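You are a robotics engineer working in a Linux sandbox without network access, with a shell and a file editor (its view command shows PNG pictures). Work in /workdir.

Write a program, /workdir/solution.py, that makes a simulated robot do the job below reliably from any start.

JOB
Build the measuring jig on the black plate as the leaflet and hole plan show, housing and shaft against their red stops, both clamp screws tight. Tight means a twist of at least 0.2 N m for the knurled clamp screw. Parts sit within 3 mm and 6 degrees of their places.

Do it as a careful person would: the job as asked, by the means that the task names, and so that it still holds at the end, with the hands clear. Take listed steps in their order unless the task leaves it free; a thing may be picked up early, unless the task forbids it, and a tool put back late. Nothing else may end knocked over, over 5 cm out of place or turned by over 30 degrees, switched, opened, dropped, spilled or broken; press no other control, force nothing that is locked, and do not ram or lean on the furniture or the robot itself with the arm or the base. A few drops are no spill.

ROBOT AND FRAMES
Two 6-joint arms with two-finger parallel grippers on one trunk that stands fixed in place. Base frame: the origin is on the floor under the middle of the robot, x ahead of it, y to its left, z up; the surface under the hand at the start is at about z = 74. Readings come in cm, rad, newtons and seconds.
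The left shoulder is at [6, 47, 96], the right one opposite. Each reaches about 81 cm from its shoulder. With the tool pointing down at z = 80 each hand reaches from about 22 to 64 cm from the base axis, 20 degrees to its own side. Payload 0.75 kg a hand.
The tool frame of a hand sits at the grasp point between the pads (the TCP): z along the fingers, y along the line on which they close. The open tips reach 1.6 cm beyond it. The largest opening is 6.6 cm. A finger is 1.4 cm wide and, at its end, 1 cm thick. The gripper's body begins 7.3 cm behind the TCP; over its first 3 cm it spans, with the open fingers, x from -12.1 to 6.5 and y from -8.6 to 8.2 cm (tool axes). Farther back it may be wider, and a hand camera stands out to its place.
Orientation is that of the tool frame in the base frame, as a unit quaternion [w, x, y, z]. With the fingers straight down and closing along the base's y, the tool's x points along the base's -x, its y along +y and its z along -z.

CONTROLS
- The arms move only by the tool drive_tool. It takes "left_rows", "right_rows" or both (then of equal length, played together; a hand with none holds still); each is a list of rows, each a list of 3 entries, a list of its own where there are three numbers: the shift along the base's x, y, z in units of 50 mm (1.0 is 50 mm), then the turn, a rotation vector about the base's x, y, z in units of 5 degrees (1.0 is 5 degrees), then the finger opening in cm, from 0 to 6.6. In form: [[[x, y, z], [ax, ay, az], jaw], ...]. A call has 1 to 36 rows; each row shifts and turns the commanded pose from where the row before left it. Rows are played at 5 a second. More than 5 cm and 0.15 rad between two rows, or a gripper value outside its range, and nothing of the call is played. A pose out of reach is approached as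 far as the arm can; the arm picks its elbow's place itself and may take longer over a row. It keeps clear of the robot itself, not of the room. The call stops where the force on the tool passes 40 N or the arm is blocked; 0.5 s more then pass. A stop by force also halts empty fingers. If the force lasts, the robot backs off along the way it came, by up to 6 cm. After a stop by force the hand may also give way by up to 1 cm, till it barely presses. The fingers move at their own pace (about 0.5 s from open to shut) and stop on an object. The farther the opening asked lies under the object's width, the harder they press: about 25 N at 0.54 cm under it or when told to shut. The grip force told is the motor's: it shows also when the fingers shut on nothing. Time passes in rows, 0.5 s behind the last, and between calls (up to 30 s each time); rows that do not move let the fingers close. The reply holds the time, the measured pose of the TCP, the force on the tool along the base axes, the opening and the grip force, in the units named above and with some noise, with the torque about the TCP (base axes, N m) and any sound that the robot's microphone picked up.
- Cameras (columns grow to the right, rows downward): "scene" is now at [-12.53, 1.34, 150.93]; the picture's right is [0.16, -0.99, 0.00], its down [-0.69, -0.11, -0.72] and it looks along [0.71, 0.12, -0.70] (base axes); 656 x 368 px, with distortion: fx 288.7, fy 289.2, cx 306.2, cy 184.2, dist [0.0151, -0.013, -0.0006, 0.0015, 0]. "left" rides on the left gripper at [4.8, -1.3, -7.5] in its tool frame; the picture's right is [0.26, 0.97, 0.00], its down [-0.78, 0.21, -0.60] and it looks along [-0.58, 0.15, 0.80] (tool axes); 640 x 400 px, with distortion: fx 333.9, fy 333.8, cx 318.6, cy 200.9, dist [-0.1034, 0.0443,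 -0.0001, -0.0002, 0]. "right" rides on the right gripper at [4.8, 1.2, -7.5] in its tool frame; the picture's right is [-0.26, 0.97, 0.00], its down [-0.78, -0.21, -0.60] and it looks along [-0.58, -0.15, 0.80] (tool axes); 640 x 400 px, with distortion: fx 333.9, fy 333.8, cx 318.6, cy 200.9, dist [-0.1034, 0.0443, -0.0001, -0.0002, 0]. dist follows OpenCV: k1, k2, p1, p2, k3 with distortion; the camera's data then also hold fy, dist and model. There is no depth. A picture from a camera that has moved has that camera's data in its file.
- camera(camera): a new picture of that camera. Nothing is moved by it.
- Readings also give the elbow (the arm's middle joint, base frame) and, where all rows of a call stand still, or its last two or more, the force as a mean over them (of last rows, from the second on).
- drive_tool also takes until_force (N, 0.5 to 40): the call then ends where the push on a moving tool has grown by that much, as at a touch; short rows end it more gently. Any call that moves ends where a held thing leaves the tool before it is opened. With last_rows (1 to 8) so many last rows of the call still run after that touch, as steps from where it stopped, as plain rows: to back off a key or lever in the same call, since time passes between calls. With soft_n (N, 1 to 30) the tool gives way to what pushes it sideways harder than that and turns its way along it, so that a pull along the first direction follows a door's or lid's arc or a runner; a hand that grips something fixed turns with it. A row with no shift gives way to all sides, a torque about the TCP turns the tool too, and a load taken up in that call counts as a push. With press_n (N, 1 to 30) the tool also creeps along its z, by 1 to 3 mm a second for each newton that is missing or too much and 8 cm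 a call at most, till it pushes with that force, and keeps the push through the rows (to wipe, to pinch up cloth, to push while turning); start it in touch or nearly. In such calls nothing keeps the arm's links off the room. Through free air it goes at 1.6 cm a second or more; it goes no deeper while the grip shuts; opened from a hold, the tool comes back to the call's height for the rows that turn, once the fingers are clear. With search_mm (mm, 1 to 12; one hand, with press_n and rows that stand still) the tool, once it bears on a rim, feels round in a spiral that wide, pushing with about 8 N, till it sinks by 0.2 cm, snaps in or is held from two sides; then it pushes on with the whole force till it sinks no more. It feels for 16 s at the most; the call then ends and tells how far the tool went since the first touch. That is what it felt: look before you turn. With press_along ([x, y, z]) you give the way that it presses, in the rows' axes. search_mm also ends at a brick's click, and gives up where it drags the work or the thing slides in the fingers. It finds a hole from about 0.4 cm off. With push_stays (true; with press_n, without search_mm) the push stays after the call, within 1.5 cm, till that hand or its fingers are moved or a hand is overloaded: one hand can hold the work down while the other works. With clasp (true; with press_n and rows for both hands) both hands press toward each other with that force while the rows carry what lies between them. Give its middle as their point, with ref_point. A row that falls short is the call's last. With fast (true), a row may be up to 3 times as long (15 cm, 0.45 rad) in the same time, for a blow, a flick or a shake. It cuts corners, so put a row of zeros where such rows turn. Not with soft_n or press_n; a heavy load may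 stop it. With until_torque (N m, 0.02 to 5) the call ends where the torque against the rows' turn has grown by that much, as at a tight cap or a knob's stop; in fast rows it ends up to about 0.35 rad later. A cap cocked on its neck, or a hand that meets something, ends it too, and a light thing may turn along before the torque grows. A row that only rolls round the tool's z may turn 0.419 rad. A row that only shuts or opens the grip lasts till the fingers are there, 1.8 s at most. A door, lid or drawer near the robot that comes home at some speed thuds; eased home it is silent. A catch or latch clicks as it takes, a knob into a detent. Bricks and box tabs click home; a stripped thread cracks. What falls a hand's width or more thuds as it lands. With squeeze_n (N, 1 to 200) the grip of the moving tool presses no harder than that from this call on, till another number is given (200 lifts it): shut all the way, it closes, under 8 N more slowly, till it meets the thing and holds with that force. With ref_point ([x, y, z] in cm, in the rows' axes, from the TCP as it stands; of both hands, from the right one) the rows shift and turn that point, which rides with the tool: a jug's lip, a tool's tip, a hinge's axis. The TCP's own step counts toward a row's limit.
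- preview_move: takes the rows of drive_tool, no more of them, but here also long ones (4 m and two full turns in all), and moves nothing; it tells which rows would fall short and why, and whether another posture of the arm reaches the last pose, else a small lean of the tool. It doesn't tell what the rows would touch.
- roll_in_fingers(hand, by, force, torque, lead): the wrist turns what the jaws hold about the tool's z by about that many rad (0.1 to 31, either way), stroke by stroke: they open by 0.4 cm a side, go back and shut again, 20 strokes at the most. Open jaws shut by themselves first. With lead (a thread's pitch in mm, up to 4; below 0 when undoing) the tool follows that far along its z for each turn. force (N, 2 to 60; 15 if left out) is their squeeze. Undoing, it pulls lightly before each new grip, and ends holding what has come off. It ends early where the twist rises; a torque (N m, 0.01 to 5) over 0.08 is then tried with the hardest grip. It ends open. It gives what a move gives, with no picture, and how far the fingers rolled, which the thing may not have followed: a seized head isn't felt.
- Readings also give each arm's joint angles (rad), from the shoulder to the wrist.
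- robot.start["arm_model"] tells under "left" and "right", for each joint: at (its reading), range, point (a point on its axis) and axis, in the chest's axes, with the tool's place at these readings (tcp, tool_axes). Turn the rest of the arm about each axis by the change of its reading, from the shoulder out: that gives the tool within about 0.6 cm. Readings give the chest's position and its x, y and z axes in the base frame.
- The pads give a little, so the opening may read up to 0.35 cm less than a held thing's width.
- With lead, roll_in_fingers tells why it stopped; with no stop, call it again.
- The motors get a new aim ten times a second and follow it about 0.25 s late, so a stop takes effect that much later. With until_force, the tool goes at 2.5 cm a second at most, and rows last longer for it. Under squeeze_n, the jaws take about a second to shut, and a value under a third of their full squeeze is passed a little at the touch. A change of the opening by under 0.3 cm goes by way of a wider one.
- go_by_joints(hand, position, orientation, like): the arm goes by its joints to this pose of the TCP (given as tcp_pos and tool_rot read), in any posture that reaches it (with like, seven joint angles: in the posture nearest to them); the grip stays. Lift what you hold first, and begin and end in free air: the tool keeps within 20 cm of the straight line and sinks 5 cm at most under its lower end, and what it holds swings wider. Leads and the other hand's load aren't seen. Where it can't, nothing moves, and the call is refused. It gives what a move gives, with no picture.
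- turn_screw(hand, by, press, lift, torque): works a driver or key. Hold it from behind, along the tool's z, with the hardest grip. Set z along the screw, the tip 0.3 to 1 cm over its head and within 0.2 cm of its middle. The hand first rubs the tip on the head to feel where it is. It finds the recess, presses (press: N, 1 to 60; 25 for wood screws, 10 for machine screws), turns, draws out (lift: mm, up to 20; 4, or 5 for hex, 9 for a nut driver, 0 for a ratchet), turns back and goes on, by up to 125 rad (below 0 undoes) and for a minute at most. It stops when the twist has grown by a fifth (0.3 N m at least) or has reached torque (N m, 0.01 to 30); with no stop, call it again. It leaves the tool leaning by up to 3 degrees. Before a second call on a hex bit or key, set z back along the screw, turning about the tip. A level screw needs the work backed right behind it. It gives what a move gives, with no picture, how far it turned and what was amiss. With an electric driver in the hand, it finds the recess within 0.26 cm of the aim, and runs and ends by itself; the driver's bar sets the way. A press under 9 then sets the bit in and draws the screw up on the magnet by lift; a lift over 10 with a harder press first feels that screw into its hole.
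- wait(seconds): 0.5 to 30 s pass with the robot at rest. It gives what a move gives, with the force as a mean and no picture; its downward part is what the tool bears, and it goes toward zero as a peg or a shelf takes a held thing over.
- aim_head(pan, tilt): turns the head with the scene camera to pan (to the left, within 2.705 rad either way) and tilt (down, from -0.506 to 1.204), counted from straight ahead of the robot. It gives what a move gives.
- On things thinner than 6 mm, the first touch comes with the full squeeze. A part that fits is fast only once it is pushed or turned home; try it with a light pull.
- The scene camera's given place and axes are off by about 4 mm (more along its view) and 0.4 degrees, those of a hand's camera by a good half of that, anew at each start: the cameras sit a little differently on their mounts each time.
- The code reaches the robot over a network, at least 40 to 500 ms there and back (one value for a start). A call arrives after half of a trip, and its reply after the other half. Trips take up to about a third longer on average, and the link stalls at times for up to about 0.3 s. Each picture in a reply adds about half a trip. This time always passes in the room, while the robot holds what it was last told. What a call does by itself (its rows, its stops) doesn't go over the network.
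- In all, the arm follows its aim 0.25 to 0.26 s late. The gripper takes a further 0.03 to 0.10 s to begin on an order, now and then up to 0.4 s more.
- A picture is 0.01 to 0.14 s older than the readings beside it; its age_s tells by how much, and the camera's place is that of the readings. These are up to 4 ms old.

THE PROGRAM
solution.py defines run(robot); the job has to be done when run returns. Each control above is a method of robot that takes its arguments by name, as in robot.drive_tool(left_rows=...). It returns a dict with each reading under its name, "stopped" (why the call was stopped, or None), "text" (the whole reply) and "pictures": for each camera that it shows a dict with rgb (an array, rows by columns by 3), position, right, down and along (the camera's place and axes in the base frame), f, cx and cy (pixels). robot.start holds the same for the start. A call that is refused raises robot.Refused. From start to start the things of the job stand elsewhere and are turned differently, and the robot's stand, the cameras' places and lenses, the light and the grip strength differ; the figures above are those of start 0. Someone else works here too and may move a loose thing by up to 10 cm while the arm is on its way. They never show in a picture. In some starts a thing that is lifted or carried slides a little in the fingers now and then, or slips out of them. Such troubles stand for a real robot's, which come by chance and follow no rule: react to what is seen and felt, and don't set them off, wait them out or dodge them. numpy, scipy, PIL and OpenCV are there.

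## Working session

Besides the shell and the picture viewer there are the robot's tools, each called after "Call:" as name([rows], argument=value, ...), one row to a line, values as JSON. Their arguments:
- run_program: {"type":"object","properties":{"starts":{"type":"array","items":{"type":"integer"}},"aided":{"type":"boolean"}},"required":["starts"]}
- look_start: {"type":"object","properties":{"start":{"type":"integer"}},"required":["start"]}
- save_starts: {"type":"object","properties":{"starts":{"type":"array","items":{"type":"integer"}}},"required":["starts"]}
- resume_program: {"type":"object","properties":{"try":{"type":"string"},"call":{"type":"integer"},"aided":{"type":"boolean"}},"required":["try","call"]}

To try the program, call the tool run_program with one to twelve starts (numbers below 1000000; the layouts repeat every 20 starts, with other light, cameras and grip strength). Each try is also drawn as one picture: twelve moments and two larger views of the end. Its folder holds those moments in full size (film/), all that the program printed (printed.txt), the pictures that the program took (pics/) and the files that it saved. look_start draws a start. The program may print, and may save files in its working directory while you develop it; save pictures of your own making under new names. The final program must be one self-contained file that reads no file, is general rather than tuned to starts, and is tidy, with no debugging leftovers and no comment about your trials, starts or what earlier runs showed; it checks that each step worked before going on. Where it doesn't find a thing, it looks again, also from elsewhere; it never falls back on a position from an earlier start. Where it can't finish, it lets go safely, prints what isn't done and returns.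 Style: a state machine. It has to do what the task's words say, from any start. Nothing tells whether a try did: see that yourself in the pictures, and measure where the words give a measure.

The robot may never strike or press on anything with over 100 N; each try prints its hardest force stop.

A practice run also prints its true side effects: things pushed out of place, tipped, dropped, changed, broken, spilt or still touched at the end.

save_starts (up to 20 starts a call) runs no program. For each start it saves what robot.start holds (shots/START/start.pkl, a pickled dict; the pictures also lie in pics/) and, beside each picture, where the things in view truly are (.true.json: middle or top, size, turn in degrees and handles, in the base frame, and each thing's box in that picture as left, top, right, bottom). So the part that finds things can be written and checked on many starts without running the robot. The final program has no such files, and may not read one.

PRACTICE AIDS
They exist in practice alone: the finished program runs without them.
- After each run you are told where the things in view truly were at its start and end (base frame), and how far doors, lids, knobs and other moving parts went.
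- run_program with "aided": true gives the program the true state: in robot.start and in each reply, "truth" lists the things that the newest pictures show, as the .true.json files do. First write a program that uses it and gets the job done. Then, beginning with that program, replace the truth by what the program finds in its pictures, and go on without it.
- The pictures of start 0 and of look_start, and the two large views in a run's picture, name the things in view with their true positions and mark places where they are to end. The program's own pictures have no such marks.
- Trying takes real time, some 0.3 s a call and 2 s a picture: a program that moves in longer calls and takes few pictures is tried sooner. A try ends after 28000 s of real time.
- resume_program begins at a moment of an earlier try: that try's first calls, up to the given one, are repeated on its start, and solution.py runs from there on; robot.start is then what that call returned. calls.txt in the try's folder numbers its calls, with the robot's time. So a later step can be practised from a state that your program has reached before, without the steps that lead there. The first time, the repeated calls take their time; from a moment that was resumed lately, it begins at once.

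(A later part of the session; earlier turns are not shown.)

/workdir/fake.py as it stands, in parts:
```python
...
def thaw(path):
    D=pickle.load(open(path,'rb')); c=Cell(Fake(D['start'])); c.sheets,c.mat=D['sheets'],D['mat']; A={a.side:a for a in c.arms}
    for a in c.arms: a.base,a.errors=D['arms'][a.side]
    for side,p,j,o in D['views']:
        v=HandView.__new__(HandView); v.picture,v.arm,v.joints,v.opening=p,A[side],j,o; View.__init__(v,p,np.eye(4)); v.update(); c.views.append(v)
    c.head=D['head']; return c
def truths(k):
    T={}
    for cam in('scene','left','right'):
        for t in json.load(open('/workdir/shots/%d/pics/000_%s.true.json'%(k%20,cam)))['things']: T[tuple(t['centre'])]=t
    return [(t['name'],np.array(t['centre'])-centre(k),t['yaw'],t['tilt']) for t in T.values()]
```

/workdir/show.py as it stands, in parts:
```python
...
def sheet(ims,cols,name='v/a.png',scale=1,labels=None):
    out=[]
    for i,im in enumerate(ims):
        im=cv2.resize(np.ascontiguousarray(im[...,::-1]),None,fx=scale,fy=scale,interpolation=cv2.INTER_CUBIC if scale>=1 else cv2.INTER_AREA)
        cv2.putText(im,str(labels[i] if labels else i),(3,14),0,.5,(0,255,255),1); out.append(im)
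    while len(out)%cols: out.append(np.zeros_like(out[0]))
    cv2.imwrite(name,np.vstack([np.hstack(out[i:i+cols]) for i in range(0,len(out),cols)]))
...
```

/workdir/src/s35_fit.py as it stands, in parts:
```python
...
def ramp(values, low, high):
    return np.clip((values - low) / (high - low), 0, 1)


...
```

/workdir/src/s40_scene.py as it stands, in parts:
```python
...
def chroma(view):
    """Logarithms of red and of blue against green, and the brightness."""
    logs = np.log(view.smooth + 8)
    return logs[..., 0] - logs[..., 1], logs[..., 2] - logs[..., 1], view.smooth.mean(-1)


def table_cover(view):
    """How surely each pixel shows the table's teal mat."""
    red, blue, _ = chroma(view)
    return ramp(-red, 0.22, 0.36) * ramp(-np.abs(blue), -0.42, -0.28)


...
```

```bash
cd /workdir && cat src/s50_cell.py; cat fake.py dv.py build.sh; cat src/x_common.py src/x10.py src/dev_log.py
```

```text
# ---------------------------------------------------------------------------------------------
# The robot among the things: safe ways and good places to look from
# ---------------------------------------------------------------------------------------------

TABLE_HEIGHT = 74.0
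SKY = 7.0
PARKED = np.array([0.0, -0.15, 2.1, 0.0, 1.19, 0.0])
FINGERS_DOWN = turn(Y, np.pi)


def headings():
    """Orientations of the tool to look with, for an arm that reaches out along x."""
    angles = np.vstack([grid([0], [0], np.arange(0, 360, 40)),
                        grid([0, -50, 50, -100, 100], [22, 42], np.arange(0, 360, 40))]) * DEG
    return turn(Z, angles[:, 0]) @ turn(Y, -angles[:, 1]) @ FINGERS_DOWN @ turn(Z, angles[:, 2] + angles[:, 0])


HEADINGS = headings()


def within_limits(joints, margin=0.0):
    return ((joints >= JOINT_LOW + margin) & (joints <= JOINT_HIGH - margin)).all(-1)


def joint_path(arm, stations):
    """Readings from one station to the next, a row apart; slower toward the end."""
    path = []
    for start, end in zip(stations[:-1], stations[1:]):
        probe = arm.tool(np.linspace(start, end, 6))
        steps = gap(probe[:-1], probe[1:])
        count = max(length(steps[:, :3]).sum() / 3.8, length(steps[:, 3:]).sum() / 0.125, np.abs(end - start).max() / 0.15)
        path += list(np.linspace(start, end, int(count) + 2)[1:])
    before = path[-2] if len(path) > 1 else stations[0]
    return np.array(path[:-1] + [0.3 * before + 0.7 * path[-1], path[-1]])


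class Cell:
    """Only one arm is out at a time; the other is parked over its own side of the table."""

    def __init__(self, robot):
        self.robot = robot
        self.arms = [Arm(robot, side) for side in ('left', 'right')]
        for arm in self.arms:
            arm.base = shift(z=TABLE - TABLE_HEIGHT)
        self.calibration, self.working = None, None
        self.sheets, self.mat, self.things, self.views = [], None, [], []

    def walls(self, arm):
        """What stands higher than the work."""
        bodies = [(SHEET, pose) for pose in self.sheets] + [(DECK, arm.base)]
        bodies += [(TURRET, arm.base @ one.shoulder) for one in self.arms]
        return bodies + [(PARKED_ARM, arm.base @ one.shoulder) for one in self.arms if one is not arm]

    def outline(self, arm):
        """Points of the hand and of what it holds, and the room that they need."""
        points, needs = hand_points(arm.opening)
        if arm.held is None:
            return points, needs
        skin = apply(arm.grip, arm.held.shape.skin[::3])
        return np.vstack([points, skin]), np.r_[needs, np.full(len(skin), 0.1)]

    def rise(self, arm):
        """Lift the hand above the work: straight up, or else from the shoulder."""
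        missing = SKY - apply(arm.tool(), self.outline(arm)[0])[:, Z].min()
        if missing > 1.5:
            path = arm.line(shift(z=missing) @ arm.tool(), 1.5)
            if not within_limits(path, -0.08).all():
                path = np.linspace(arm.joints, arm.joints - [0, missing / 40, 0, 0, 0, 0], len(path) + 1)[1:]
            arm.follow(path, learn=False)

    def travel(self, arm, goal):
        """Go to these readings through the free air above the work."""
        if self.working not in (None, arm):
            self.park(self.working)
        self.working = arm
        self.rise(arm)
        if not arm.aim_known:
            arm.find_aim()
        points, needs = self.outline(arm)
        ends = np.array([arm.joints, goal])
        raised, folded = ends - [0, 0.17, 0, 0, 0, 0], ends.copy()
        folded[:, 1:3] = PARKED[1:3] - [0.1, 0.2]
        ways = []
        for vias in ([], raised[:1], raised[1:], raised, folded[:1], folded[1:], folded):
            path = joint_path(arm, [ends[0], *vias, goal])
            room = clearance(arm.tool(np.vstack([ends[0], path])), points, needs + 1.5, self.walls(arm), SKY - 2.5)
            ways.append((min(room.min() - min(room[0], room[-1], 0) + 0.4, 0), -len(ways), path))
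            if ways[-1][0] == 0:
                break
        shortfall, _, path = max(ways, key=lambda way: way[:2])
        if shortfall < -1.2:
            raise Setback('no free way for the %s arm' % arm.side)
        if not arm.follow(path):
            raise Setback('the %s arm was stopped: %s' % (arm.side, arm.reply['stopped'] or 'out of reach'))

    def park(self, arm):
        self.working = arm
        arm.trim = np.zeros(6)
        self.travel(arm, PARKED)
        self.working = None

    def draw_back(self):
        """From the start poses: fold each arm toward its own shoulder first, then swing it out."""
        for arm in self.arms:
            arm.find_aim()
            arm.follow(joint_path(arm, [arm.joints, np.r_[arm.joints[0], PARKED[1:]] - [0, 0.05, 0.1, 0, 0, 0]]), learn=False)
        for arm in self.arms:
            self.park(arm)

    def find_work(self):
        """Find the plate, the sheets and the mat with the head camera, and make the plate the world."""
        for pan, tilt in ((0, 0.8), (0.3, 0.72), (-0.3, 0.72), (0, 0.6), (0, 0.95)):
            self.robot.aim_head(pan=pan, tilt=tilt)
            picture = self.robot.camera(camera='scene')['pictures']['scene']
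            view = View(picture, camera_pose(picture))
            plate = find_plate(view, TABLE_HEIGHT)
            if plate is not None:
                self.calibration = Calibration(self.arms, inverse(plate))
                self.sheets = [inverse(plate) @ sheet for sheet in find_sheets(view, plate)]
                view.pose = inverse(plate) @ view.pose
                self.mat, self.head_view = mat_outline([view]), view
                if len(self.sheets) == 2:
                    return
        raise Setback('the plate and its sheets do not show')

    def viewpoints(self, arm, targets, distance, margin=0.0):
        """Readings from which the hand's camera looks down at one of the targets from about that far."""
        away = targets - place(arm.foot(arm.base, arm.errors))
        tools = (turn(Z, np.arctan2(away[:, Y], away[:, X]))[:, None] @ HEADINGS).reshape(-1, 4, 4)
        cameras = tools @ arm.lens()
        along = cameras[:, :3, Z]
        tools[:, :3, 3] = np.repeat(targets, len(HEADINGS), 0) - distance * along - place(cameras)
        points, needs = (values[::4] for values in hand_points(FULL_OPENING))
        lowest = tools[:, Z, 3] + (tools[:, Z, :3] @ points.T).min(1)
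        tools[:, :3, 3] += along * (np.maximum(SKY + margin - lowest, 0) / np.minimum(along[:, Z], -0.1))[:, None]
        joints = arm.joints_for(tools)
        good = within_limits(joints, 0.1) & (along[:, Z] < -0.55)
        good[good] = clearance(tools[good], points, needs + 2 + margin, self.walls(arm), TABLE - 5) > 0
        return joints[good]

    def sights(self, arm, joints, spots):
        """For each posture and spot: how well the spot shows, and the direction to it."""
        tools = arm.tool(joints)
        local = apply(inverse(tools), spots)
        camera = Camera(self.robot.start['pictures'][arm.side], arm.lens())
        seen = camera.inside(camera.pixels(local), 25)
        seen[seen] = ~hidden(finger_bodies(np.eye(4), FULL_OPENING), place(camera.pose), local[seen], 0.3)
        sight = spots - place(tools @ camera.pose)[:, None]
        return seen * np.minimum((22 / length(sight)) ** 2, 1.5) * ramp(-unit(sight)[..., Z], 0.35, 0.65), unit(sight)

    def look_from(self, arm, joints):
        self.travel(arm, joints)
        arm.set_jaw(FULL_OPENING, 1 if arm.opening > FULL_OPENING - 0.3 else 4)
        return HandView(arm)

    def sight_plate(self, view):
        """Add the view to the calibration if it shows the plate's rings."""
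        settled = self.calibration.count(view.arm) >= 3
        guess = view.pose if settled else guess_from_lattice(view)
        found = None if guess is None else pose_from_rings(view, guess, PLAIN_HOLES, (1.0, 0.05))
        if found is not None and found[2] >= 8:
            self.calibration.add(view.arm, *found[:2])
            for one in self.views + [view]:
                one.update()

    def calibrate(self, arm, wanted=5):
        """Look at the plate from postures that differ as much as they can."""
        taken = []
        while self.calibration.count(arm) < wanted:
            if len(taken) == 3 * wanted:
                raise Setback('the %s camera does not find the holes of the plate' % arm.side)
            rough = self.calibration.count(arm) < 2
            joints = self.viewpoints(arm, grid([-2, 2], [-4, 0, 4], [0]), 25 if rough else 20, 6 if rough else 1)
            quality = self.sights(arm, joints, PLAIN_HOLES)[0].sum(1)
            merit = np.minimum(quality / quality.max(), 1.0 if rough else 0.65) * 6 - 0.25 * length(joints - arm.joints)
            if taken:
                merit += np.minimum(length((joints[:, None] - taken) * [2, 2, 2, 1.5, 1.5, 0.7]).min(1), 2.0)
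            taken.append(joints[merit.argmax()])
            view = self.look_from(arm, taken[-1])
            self.sight_plate(view)
            self.views.append(view)

    def plan_views(self, spots, count, earlier=(), arms=None, distance=27.0):
        """The (arm, readings) that add most to what the earlier views show of these spots."""
        targets = spots[np.unique((spots / 11).round(), axis=0, return_index=True)[1]] if len(spots) > 30 else spots.mean(0)[None]
        choices = [(arm, self.viewpoints(arm, targets, distance)) for arm in arms or self.arms]
        choices = [(arm, joints) for arm, joints in choices if len(joints)]
        if not choices:
            raise Setback('there is no place to look from')
        weights, ways = map(np.concatenate, zip(*[self.sights(arm, joints, spots) for arm, joints in choices]))
        choices = [(arm, one) for arm, joints in choices for one in joints]
        ease = np.array([(1.0 if self.working in (None, arm) else 0.8) / (1 + 0.03 * np.abs(one[3:] - PARKED[3:]).sum())
                         for arm, one in choices])
        known = np.tile(0.08 * np.eye(3), (len(spots), 1, 1))

        def learn(weight, way):
            known[:] += weight[:, None, None] * (np.eye(3) - way[:, :, None] * way[:, None, :])

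        for view in earlier:
            learn(*[values[0] for values in self.sights(view.arm, view.joints[None], spots)])
        chosen = []
        for _ in range(count):
            doubt = np.linalg.inv(known)
            gains = np.log1p(weights * (np.trace(doubt, 0, 1, 2) - np.einsum('csi,sij,csj->cs', ways, doubt, ways, optimize=True)))
            best = (gains.sum(1) * ease).argmax()
            learn(weights[best], ways[best])
            chosen.append(choices[best])
        return sorted(chosen, key=lambda choice: (choice[0] is not self.working, choice[0].side, abs(choice[1][0])))

    def mat_spots(self, step=4.0):
        """Points over the mat, a little beyond its seen edges, that lie before the sheets and in reach."""
        spots = grid(np.arange(-40, 50, step), np.arange(-80, 80, step), [TABLE + 1])
        planes = ConvexHull(self.mat).equations
        good = (spots[:, :2] @ planes[:, :2].T + planes[:, 2]).max(1) < 1
        good &= np.min([length(spots - place(arm.base @ arm.shoulder)) for arm in self.arms], 0) < 78
        for sheet in self.sheets:
            local = apply(inverse(sheet), spots)
            good &= (local[:, X] < -1) | ((np.abs(local[:, Y]) > 22) & (local[:, X] < 4))
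        return spots[good]
# offline stand-in for the robot: ideal joints, blank pictures
from dv import *
class Fake:
    Refused=RuntimeError
    def __init__(s,start):
        s.start=start; s.reply=dict(start); s.reply['stopped']=None; s.calls=0; s.rows=0
        s.cmd={k:Arm.read_tool(type('a',(),dict(side=k)),start) for k in('left','right')}
        s.mount={k:inverse(s.cmd[k])@camera_pose(start['pictures'][k]) for k in s.cmd}
    def out(s):
        s.calls+=1
        for k,T in s.cmd.items():
            x,y,z,w=Rotation.from_matrix(T[:3,:3]).as_quat(); s.reply[k+'_tcp_pos']=place(T).tolist(); s.reply[k+'_tool_rot']=[w,x,y,z]
        return dict(s.reply)
    def drive_tool(s,**kw):
        for k in s.cmd:
            for a,b,j in kw.get(k+'_rows',[]):
                assert length(np.array(a))<=1 and length(np.array(b))*5*DEG<=.15,(a,b); s.rows+=1
                s.cmd[k]=nudged(s.cmd[k],np.r_[np.array(a)*5,np.array(b)*5*DEG]); s.reply[k+'_opening']=j
        return s.out()
    def go_by_joints(s,hand,position,orientation,like):
        w,x,y,z=orientation; s.cmd[hand]=pose_from(Rotation.from_quat([x,y,z,w]).as_matrix(),position); return s.out()
    def aim_head(s,**kw): return s.out()
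    def camera(s,camera):
        p=dict(s.start['pictures'][camera])
        if camera!='scene':
            C=s.cmd[camera]@s.mount[camera]; p.update(position=place(C),right=C[:3,0],down=C[:3,1],along=C[:3,2])
        return dict(pictures={camera:p})
Arm.lag=lambda s,j,w: np.zeros(6)
import json
CS={2:(56,-5),3:(41,0),4:(41,10),5:(41,10),13:(41,10),17:(41,10),6:(51,0),19:(51,0),10:(56,0),11:(41,20),16:(36,5)}
def centre(k): return np.r_[CS.get(k%20,(46,5)),76]
def thaw(path):
    D=pickle.load(open(path,'rb')); c=Cell(Fake(D['start'])); c.sheets,c.mat=D['sheets'],D['mat']; A={a.side:a for a in c.arms}
    for a in c.arms: a.base,a.errors=D['arms'][a.side]
    for side,p,j,o in D['views']:
        v=HandView.__new__(HandView); v.picture,v.arm,v.joints,v.opening=p,A[side],j,o; View.__init__(v,p,np.eye(4)); v.update(); c.views.append(v)
    c.head=D['head']; return c
def truths(k):
    T={}
    for cam in('scene','left','right'):
        for t in json.load(open('/workdir/shots/%d/pics/000_%s.true.json'%(k%20,cam)))['things']: T[tuple(t['centre'])]=t
    return [(t['name'],np.array(t['centre'])-centre(k),t['yaw'],t['tilt']) for t in T.values()]
import pickle,time,sys,glob
for f in sorted(glob.glob('/workdir/src/s[0-9]*.py')): exec(compile(open(f).read(),f,'exec'))
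from show import sheet,plot
np.set_printoptions(precision=2,suppress=True,linewidth=200)
def overlay(v,items,size=170,scale=3,at=None,bodies=()):
    at=apply(items[0][1],items[0][0].centre[None]) if at is None else np.array([at],float); c=np.clip(v.pixels(at)[0],0,v.size).round()
    M=np.array([[scale,0,size*scale/2-c[0]*scale],[0,scale,size*scale/2-c[1]*scale]],float)
    im=cv2.warpAffine(v.rgb,M,(int(size*scale),int(size*scale)),flags=cv2.INTER_CUBIC)
    for shape,pose in items:
        e=Edges(v,shape,pose,bodies)
        for p,o in zip(v.pixels(apply(pose,e.points)),e.outline):
            u=M@np.r_[p,1]; cv2.circle(im,(int(u[0]*16),int(u[1]*16)),14,(255,0,255) if o else (255,255,0),-1,cv2.LINE_AA,4)
    return im[::-1,::-1]
def rect(v,z,xr,yr,ppc=30,step=1):
    xs=np.arange(xr[1],xr[0],-1/ppc); ys=np.arange(yr[1],yr[0],-1/ppc)
    px=v.pixels(grid(xs,ys,[z])).reshape(len(xs),len(ys),2); im=sample(v.rgb,px)*v.inside(px)[...,None]; im=np.ascontiguousarray(im,np.uint8)
    for a in np.arange(np.ceil(xr[0]),xr[1],step):
        for b in np.arange(np.ceil(yr[0]),yr[1],step):
            cv2.drawMarker(im,(int((yr[1]-b)*ppc),int((xr[1]-a)*ppc)),(255,0,0) if a%5==0 and b%5==0 else (255,0,255),cv2.MARKER_CROSS,7 if a%5==0 and b%5==0 else 3)
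    for a in np.arange(np.ceil(xr[0]/5)*5,xr[1],5): cv2.putText(im,'%d'%a,(0,int((xr[1]-a)*ppc)+4),0,.45,(255,255,0))
    for b in np.arange(np.ceil(yr[0]/5)*5,yr[1],5): cv2.putText(im,'%d'%b,(int((yr[1]-b)*ppc)-8,len(xs)-4),0,.45,(255,255,0))
    return im
#!/bin/bash
# usage: build.sh [extra files in src without .py]
cd /workdir/src; cat s[0-9]*.py $(for f in "$@"; do echo $f.py; done) > ../solution.py; cd ..; python3 lint.py
np.set_printoptions(precision=2,suppress=True,linewidth=200)
def run(robot):
    robot = Logged(robot)
    try: exp(robot)
    finally: robot.save()
DOWN=turn(Y,np.pi); PAD=np.array([.2,0,1.0])
def hand(at,az,tilt,flip=0,pad=PAD): return shift(*at)@turn(Z,az)@turn(Y,-tilt*DEG)@DOWN@turn(Z,flip*np.pi)@shift(*-pad)
def bearing(a,p): d=np.array(p)-place(a.base@a.shoulder); return np.arctan2(d[1],d[0])
def okj(q): return (q>=JOINT_LOW).all() and (q<=JOINT_HIGH).all()
def go(a,T):
    q=a.joints_for(T); assert okj(q),q
    st=gap(a.tool(),T); n=int(max(length(st[:3])/3.2,length(st[3:])/.12,np.abs(q-a.joints).max()/.15))+2
    ok=a.follow(np.linspace(a.joints,q,n+1)[1:]); assert ok,a.reply['text']
def look(a,tag=''):
    p=a.robot.camera(camera=a.side)['pictures'][a.side]
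    a.joints=backward(inverse(a.shoulder)@camera_pose(p)@inverse(a.mount))
    v=View(p,a.tool()@a.lens(),finger_bodies(a.tool(),a.opening)); v.tool=a.tool(); v.opening=a.opening; v.pic=p
    a.robot.note('look',tag,a.side,v.pose,v.tool,a.opening); return v
def retrim(a,v):
    o=pose_from_rings(v,v.pose,PLAIN_HOLES,(.12,.004))
    if o:
        ft=inverse(a.foot(a.base,a.errors)); d=gap(a.tool(),o[0]@inverse(a.lens())); a.trim=a.trim+backward(ft@o[0]@inverse(a.lens()))-backward(ft@a.tool()); return o[2],d[:3]
def in_hand(a,v,shape,H,spread=(.1,.05,.1,.01,.04,.01)):
    w=View(v.pic,a.lens(),finger_bodies(np.eye(4),v.opening),.005); H2,sc,ln=fit(shape,H,[w],spread); a.robot.note('inhand',H2)
    return H2,'%s %.2f %.1f'%(gap(H,H2)*[10,10,10,57,57,57],sc,ln)
def setup(robot,sides=('left','right')):
    tr=robot.start['truth']; pin=[t for t in tr if 'stop' in t['name']][0]['centre']; c=np.array([pin[0]+8.4,pin[1]-30,76])
    A={s:Arm(robot,s) for s in('left','right')}; cal=Calibration(list(A.values()),shift(*-c)); cal.spread[:4]=[.3,.3,.1,.002]
    def park(a): go(a,hand(np.array([30,42 if a.side=='left' else -42,94])-c,0,0))
    for a in A.values(): a.find_aim(); park(a)
    for s in sides:
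        a=A[s]; sg=1 if s=='left' else -1
        for d,h,az,tilt,flip in [(11,13,0,0,0),(8,10,60,-15,0),(8,10,-60,-15,0),(16,7,0,35,0),(0,9,0,35,1),(6,7,0,10,0),(10,10,90*sg,0,0)]:
            b=bearing(a,[0,0,0]); T=hand([-d*np.cos(b),-d*np.sin(b),h],b+az*DEG,tilt,flip)
            if flip: T=T@turn(Z,.5*sg)
            for k in range(20):
                if a.joints_for(T)[2]<.5: T=shift(-np.cos(b),-np.sin(b),0)@T
            if not okj(a.joints_for(T)): print('skip',a.joints_for(T)); continue
            go(a,T); a.set_jaw(6.6,1); v=look(a,'cal'); g=guess_from_lattice(v) if cal.count(a)<3 else v.pose
            o=None if g is None else pose_from_rings(v,g,PLAIN_HOLES,(1,.05))
            if o: print(s[0],o[2],'%.2f'%length(gap(v.pose,o[0])[:3]),end='; '); cal.add(a,o[0],o[1])
        print(a.errors[6:9]); park(a)
    return A,c,park
def truth(r,name,c,at):
    T=[t for t in r.get('truth',[]) if name in t['name']]
    if T: t=min(T,key=lambda t:length(np.array(t['centre'])-c-at)); return np.array(t['centre'])-c,t['yaw'],t['tilt'],t['size']
def pick(a,shape,P,G,width,spread=(.3,.3,.15,.02,.02,.1),squeeze=0):
    V=[]
    T=P@G; go(a,shift(z=6)@T@shift(z=-3)); a.set_jaw(min(6.6,width+2.4))
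    for off in (shift(z=2)@P@G@shift(z=-3.5),P@G@shift(z=-2.2)):
        a.slide(off,1.2); V.append(look(a,'pre')); P2,sc,ln=fit(shape,P,V,spread,reaches=(.5,.3,.2,.12,.07,.05)); print(' fit',gap(P,P2)*[10,10,10,57,57,57],'%.2f'%sc,end=''); a.robot.note('fit',P2)
    a.slide(P2@G); n=len(a.robot.log); m=a.settle(P2@G,across=.08); print(' settle',len(a.robot.log)-n,m*[10,10,10,57,57,57])
    V.append(look(a,'at')); P3,sc,ln=fit(shape,P2,V,spread,prior=P); H=inverse(a.tool())@P3
    a.set_jaw(squeeze,5); print(' grip',a.opening,a.reply[a.side+'_grip_force'],place(H),end=' ')
    a.slide(shift(z=2.5)@a.tool()); H2,txt=in_hand(a,look(a,'held'),shape,H); print(txt,a.opening); return H2
import time,pickle
np.set_printoptions(precision=2,suppress=True,linewidth=200)
def freeze(cell,name='cell.pkl'):
    class Fake: pass
    keep=cell.robot; import types
    fake=types.SimpleNamespace(start=keep.start)
    D=dict(start=keep.start,sheets=cell.sheets,mat=cell.mat,head=(cell.head_view.rgb,cell.head_view.pose),
           arms={a.side:(a.base,a.errors) for a in cell.arms},views=[(v.arm.side,v.picture,v.joints,v.opening) for v in cell.views])
    pickle.dump(D,open(name,'wb'))
def run(robot):
    t=time.process_time(); cell=Cell(robot); cell.draw_back(); cell.find_work()
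    for a in cell.arms: cell.calibrate(a)
    n=len(cell.views); t1=time.process_time()-t
    for a,q in cell.plan_views(cell.mat_spots(),12,cell.views):
        v=cell.look_from(a,q); cell.sight_plate(v); cell.views.append(v)
    cell.park(cell.working)
    print(n,[cell.calibration.count(a) for a in cell.arms],place(inverse(a.base)),'cpu %.0f %.0f'%(t1,time.process_time()-t)); freeze(cell)


# ---- development only ----
import pickle, time, os
class Logged:
    def __init__(s, robot):
        s.r = robot; s.start = robot.start; s.Refused = robot.Refused; s.log = [('start', {}, robot.start)]; s.t0 = time.time()
    def __getattr__(s, name):
        f = getattr(s.r, name)
        def call(**kw):
            try: out = f(**kw)
            except s.Refused as e:
                s.log.append((name, kw, e.args)); raise
            s.log.append((name, kw, out)); return out
        return call
    def note(s, *a): s.log.append(('note', a, None))
    def save(s): pickle.dump(s.log, open('log.pkl', 'wb'))
```

```bash
cd /workdir && cat show.py lint.py && cat > t.py <<'E'
from fake import *
for k in (2,):
    c=thaw('runs/012_start%d/cell.pkl'%k)
    print(len(c.views))
    sheet([v.rgb for v in c.views[6:]],4,'a',0.6)
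    for t in truths(k): print(t)
E
python3 t.py; ls v | head -30
```

```text
import cv2,numpy as np
def sheet(ims,cols,name='v/a.png',scale=1,labels=None):
    out=[]
    for i,im in enumerate(ims):
        im=cv2.resize(np.ascontiguousarray(im[...,::-1]),None,fx=scale,fy=scale,interpolation=cv2.INTER_CUBIC if scale>=1 else cv2.INTER_AREA)
        cv2.putText(im,str(labels[i] if labels else i),(3,14),0,.5,(0,255,255),1); out.append(im)
    while len(out)%cols: out.append(np.zeros_like(out[0]))
    cv2.imwrite(name,np.vstack([np.hstack(out[i:i+cols]) for i in range(0,len(out),cols)]))
def plot(series,w=700,h=150,title='',cols=None,yr=None):
    im=np.full((h,w,3),255,np.uint8); allv=np.concatenate([np.asarray(s[1],float) for s in series]); allx=np.concatenate([np.asarray(s[0],float) for s in series])
    lo,hi=yr or (allv.min(),allv.max()); hi+=1e-9; x0,x1=allx.min(),allx.max()+1e-9
    f=lambda x,y:(int(40+(x-x0)/(x1-x0)*(w-50)),int(h-8-(y-lo)/(hi-lo)*(h-16)))
    st=10**np.floor(np.log10((hi-lo)/2)); st*=1 if (hi-lo)/st<7 else 2 if (hi-lo)/st<14 else 5
    for y in np.arange(np.ceil(lo/st)*st,hi,st):
        cv2.line(im,f(x0,y),f(x1,y),(210,210,210)); cv2.putText(im,'%g'%round(y,4),(0,f(x0,y)[1]+4),0,.35,(0,0,0))
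    pal=[(0,0,0),(220,0,0),(0,0,220),(0,150,0),(200,0,200),(0,160,160)]
    for k,s in enumerate(series):
        P=[f(a,b) for a,b in zip(s[0],s[1])]
        if len(s)<3: cv2.polylines(im,[np.array(P)],False,pal[k%6])
        for i,p in enumerate(P): cv2.circle(im,p,2,pal[k%6] if len(s)<3 else pal[int(s[2][i])],-1)
    cv2.putText(im,title+' x %.3g..%.3g'%(x0,x1),(50,12),0,.4,(0,0,0)); return im
import dis,builtins,sys,ast
src=open('/workdir/solution.py').read(); code=compile(src,'solution.py','exec'); ns={}; exec(code,ns)
used=set()
def walk(c):
    for i in dis.get_instructions(c):
        if i.opname in('LOAD_GLOBAL','LOAD_NAME'):
            used.add(i.argval)
            if i.opname=='LOAD_GLOBAL' and i.argval not in ns and not hasattr(builtins,i.argval): print('UNDEFINED',i.argval,'in',c.co_name)
    for k in c.co_consts:
        if hasattr(k,'co_code'): walk(k)
walk(code)
T=ast.parse(src); stored={n.attr for n in ast.walk(T) if isinstance(n,ast.Attribute) and isinstance(n.ctx,ast.Store)}|{n.name for n in ast.walk(T) if isinstance(n,ast.FunctionDef)}|{t.id for c in ast.walk(T) if isinstance(c,ast.ClassDef) for n in c.body if isinstance(n,(ast.Assign,ast.AnnAssign)) for t in ast.walk(n) if isinstance(t,ast.Name)}
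for n in ast.walk(T):
    if isinstance(n,ast.Attribute) and isinstance(n.value,ast.Name) and n.value.id in('self','arm','cell','part','kind','thing','view','job') and n.attr not in stored: print('UNKNOWN ATTR',n.value.id,n.attr,n.lineno)
if len(sys.argv)>1:
    attrs={n.attr for n in ast.walk(T) if isinstance(n,ast.Attribute) and isinstance(n.ctx,ast.Load)}
    print('unused',[k for k in ns if k not in used and not k.startswith('__')],[k for k in stored if k not in attrs and k not in used and not k.startswith('__')])
22
a.png
b.png
m0.png
m1.png
m2.png
m3.png
m4.pngTraceback (most recent call last):
  File "/workdir/t.py", line 5, in <module>
    sheet([v.rgb for v in c.views[6:]],4,'a',0.6)
    ~~~~~^^^^^^^^^^^^^^^^^^^^^^^^^^^^^^^^^^^^^^^^
  File "/workdir/show.py", line 8, in sheet
    cv2.imwrite(name,np.vstack([np.hstack(out[i:i+cols]) for i in range(0,len(out),cols)]))
    ~~~~~~~~~~~^^^^^^^^^^^^^^^^^^^^^^^^^^^^^^^^^^^^^^^^^^^^^^^^^^^^^^^^^^^^^^^^^^^^^^^^^^^^
cv2.error: OpenCV(4.12.0) /io/opencv/modules/imgcodecs/src/loadsave.cpp:1051: error: (-2:Unspecified error) could not find a writer for the specified extension in function 'imwrite_'
```

```bash
cd /workdir && cat > t.py <<'E'
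from fake import *
for k in (2,):
    c=thaw('runs/012_start%d/cell.pkl'%k)
    print(len(c.views))
    sheet([v.rgb for v in c.views[6:]],4,'v/a.png',0.7)
    for t in truths(k): print(t)
E
python3 t.py
```

```text
22
('blue rest post', array([ 1.8, 46.9, -0.4]), -165.0, 0)
('blue rest post', array([-2.1, 39.2, -0.7]), -13.0, 109)
('blue rest post', array([-16.5,   9.8,  -0.4]), -10.0, 0)
('red stop pin', array([-8.4, 30. ,  1.7]), -90.0, 0)
('red stop pin', array([-2.8, 24.6,  1.7]), -82.0, 0)
('red stop pin', array([ 2.8, 35.4,  1.7]), -74.0, 0)
('red stop pin', array([ 8.4, 30. ,  1.7]), -66.0, 0)
('green heel post', array([ 7.2, 42.2,  0.5]), -120.0, 0)
('green heel post', array([-12.7,  14.7,   0.5]), -175.0, 0)
('steel vee block', array([-13.6,  30.7,   0.1]), -40.0, 0)
('steel vee block', array([10.9, 18.3, -1.3]), 17.0, 90)
('white reference ball', array([-6.2, 45.5,  1.3]), -137.0, 0)
('aluminium bearing housing', array([-10.4, -24.1,  -0.6]), 22.0, 0)
('brass shaft', array([ -5. , -46. ,  -0.8]), -97.0, 0)
('yellow clamp strap', array([ 16.4, -42. ,  -1.5]), 103.0, 0)
('yellow clamp strap', array([-14.5, -11.8,  -1.5]), -41.0, 0)
```

View /workdir/v/a.png

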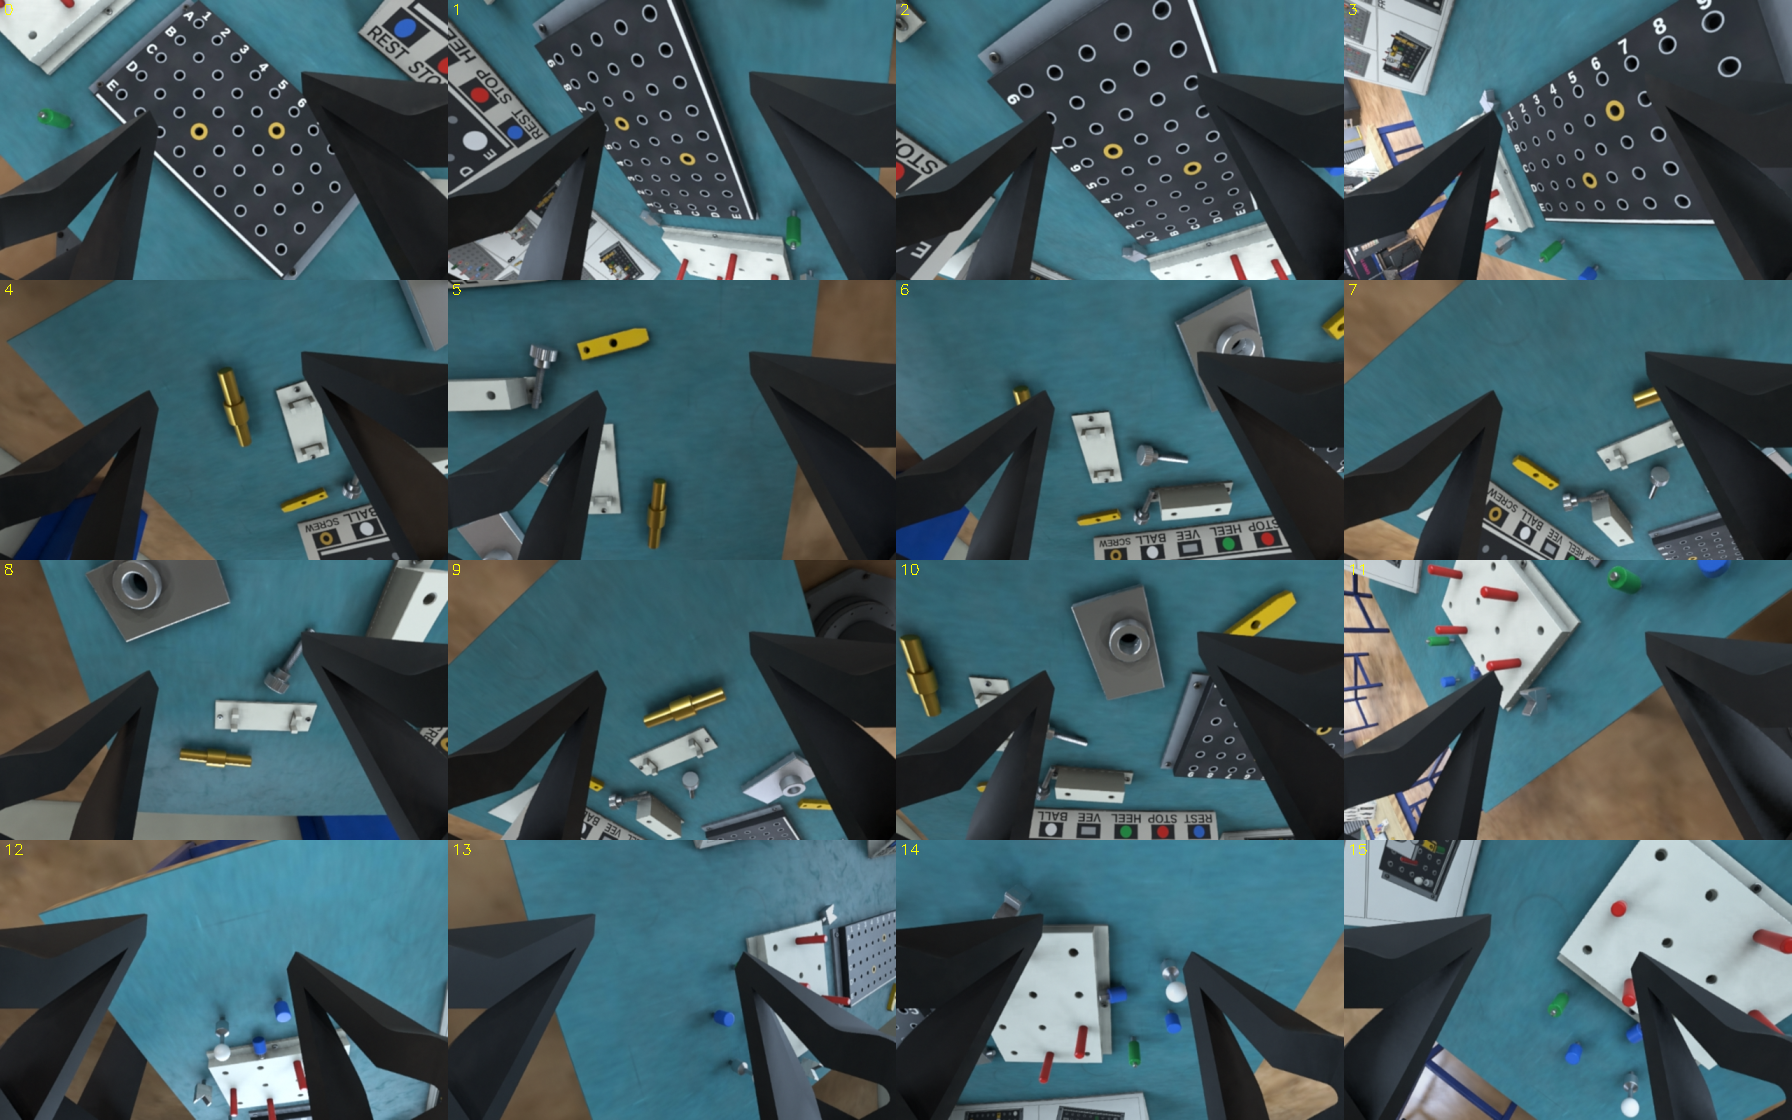

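```bash
cd /workdir && cat > t.py <<'E'
from fake import *
for k in range(20):
    print(k,' '.join('%s(%.0f,%.0f,%.1f|%d)'%(n.split()[1][:4] if 'ball' not in n else 'ball',*p,t) for n,p,y,t in truths(k) if (t>3 and t<177 and not 'shaft' in n) or (abs(p[0])<9 and abs(p[1])<15) or (abs(p[0])<11 and abs(p[1]-30)<8 and 'stop' not in n) or t>=177 or ('shaft' in n and t>1)))
c=thaw('runs/012_start17/cell.pkl')
ims=[]
for v in c.views[10:22:2]:
    r,b,br=chroma(v); m=table_cover(v).astype(np.float32)
    bl=lambda a: cv2.resize(cv2.GaussianBlur(cv2.resize(a,None,fx=.25,fy=.25,interpolation=cv2.INTER_AREA),(0,0),5),a.shape[::-1])
    w=bl(m)+1e-3; d=np.hypot(r-bl(r*m)/w,b-bl(b*m)/w); d2=np.abs(np.log(br/(bl(br*m)/w+1e-3)+1e-3))
    g=lambda a:np.repeat((a*255).astype(np.uint8)[...,None],3,2)
    ims+=[v.rgb,g(1-m),g(np.maximum(1-m,ramp(d,.08,.2)))]
sheet(ims,3,'v/a.png',.8)
E
python3 t.py
```

```text
0 shaf(4,-43,-0.8|34)
1 vee(12,-2,-0.6|90) shaf(-8,-40,-0.8|11)
2 rest(-2,39,-0.7|109) vee(11,18,-1.3|90)
3 rest(-0,19,-1.1|90) shaf(-4,-43,-0.7|12)
4 shaf(3,-44,-0.8|79)
5 rest(-13,8,-1.1|90) heel(-16,13,-1.2|90)
6 heel(6,12,1.3|0) ball(3,19,-1.1|89) shaf(-1,-36,-0.5|9)
7 rest(8,21,-1.1|90) vee(14,34,-1.3|90)
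8 
9 shaf(1,-39,-0.4|3)
10 ball(-4,20,-1.1|89)
11 
12 rest(12,6,-1.1|90) vee(-3,19,-1.1|79)
13 shaf(11,-38,-0.8|169)
14 
15 
16 
17 
18 rest(14,24,-1.1|90) rest(6,21,-0.7|107) vee(1,20,-0.4|75)
19 
```

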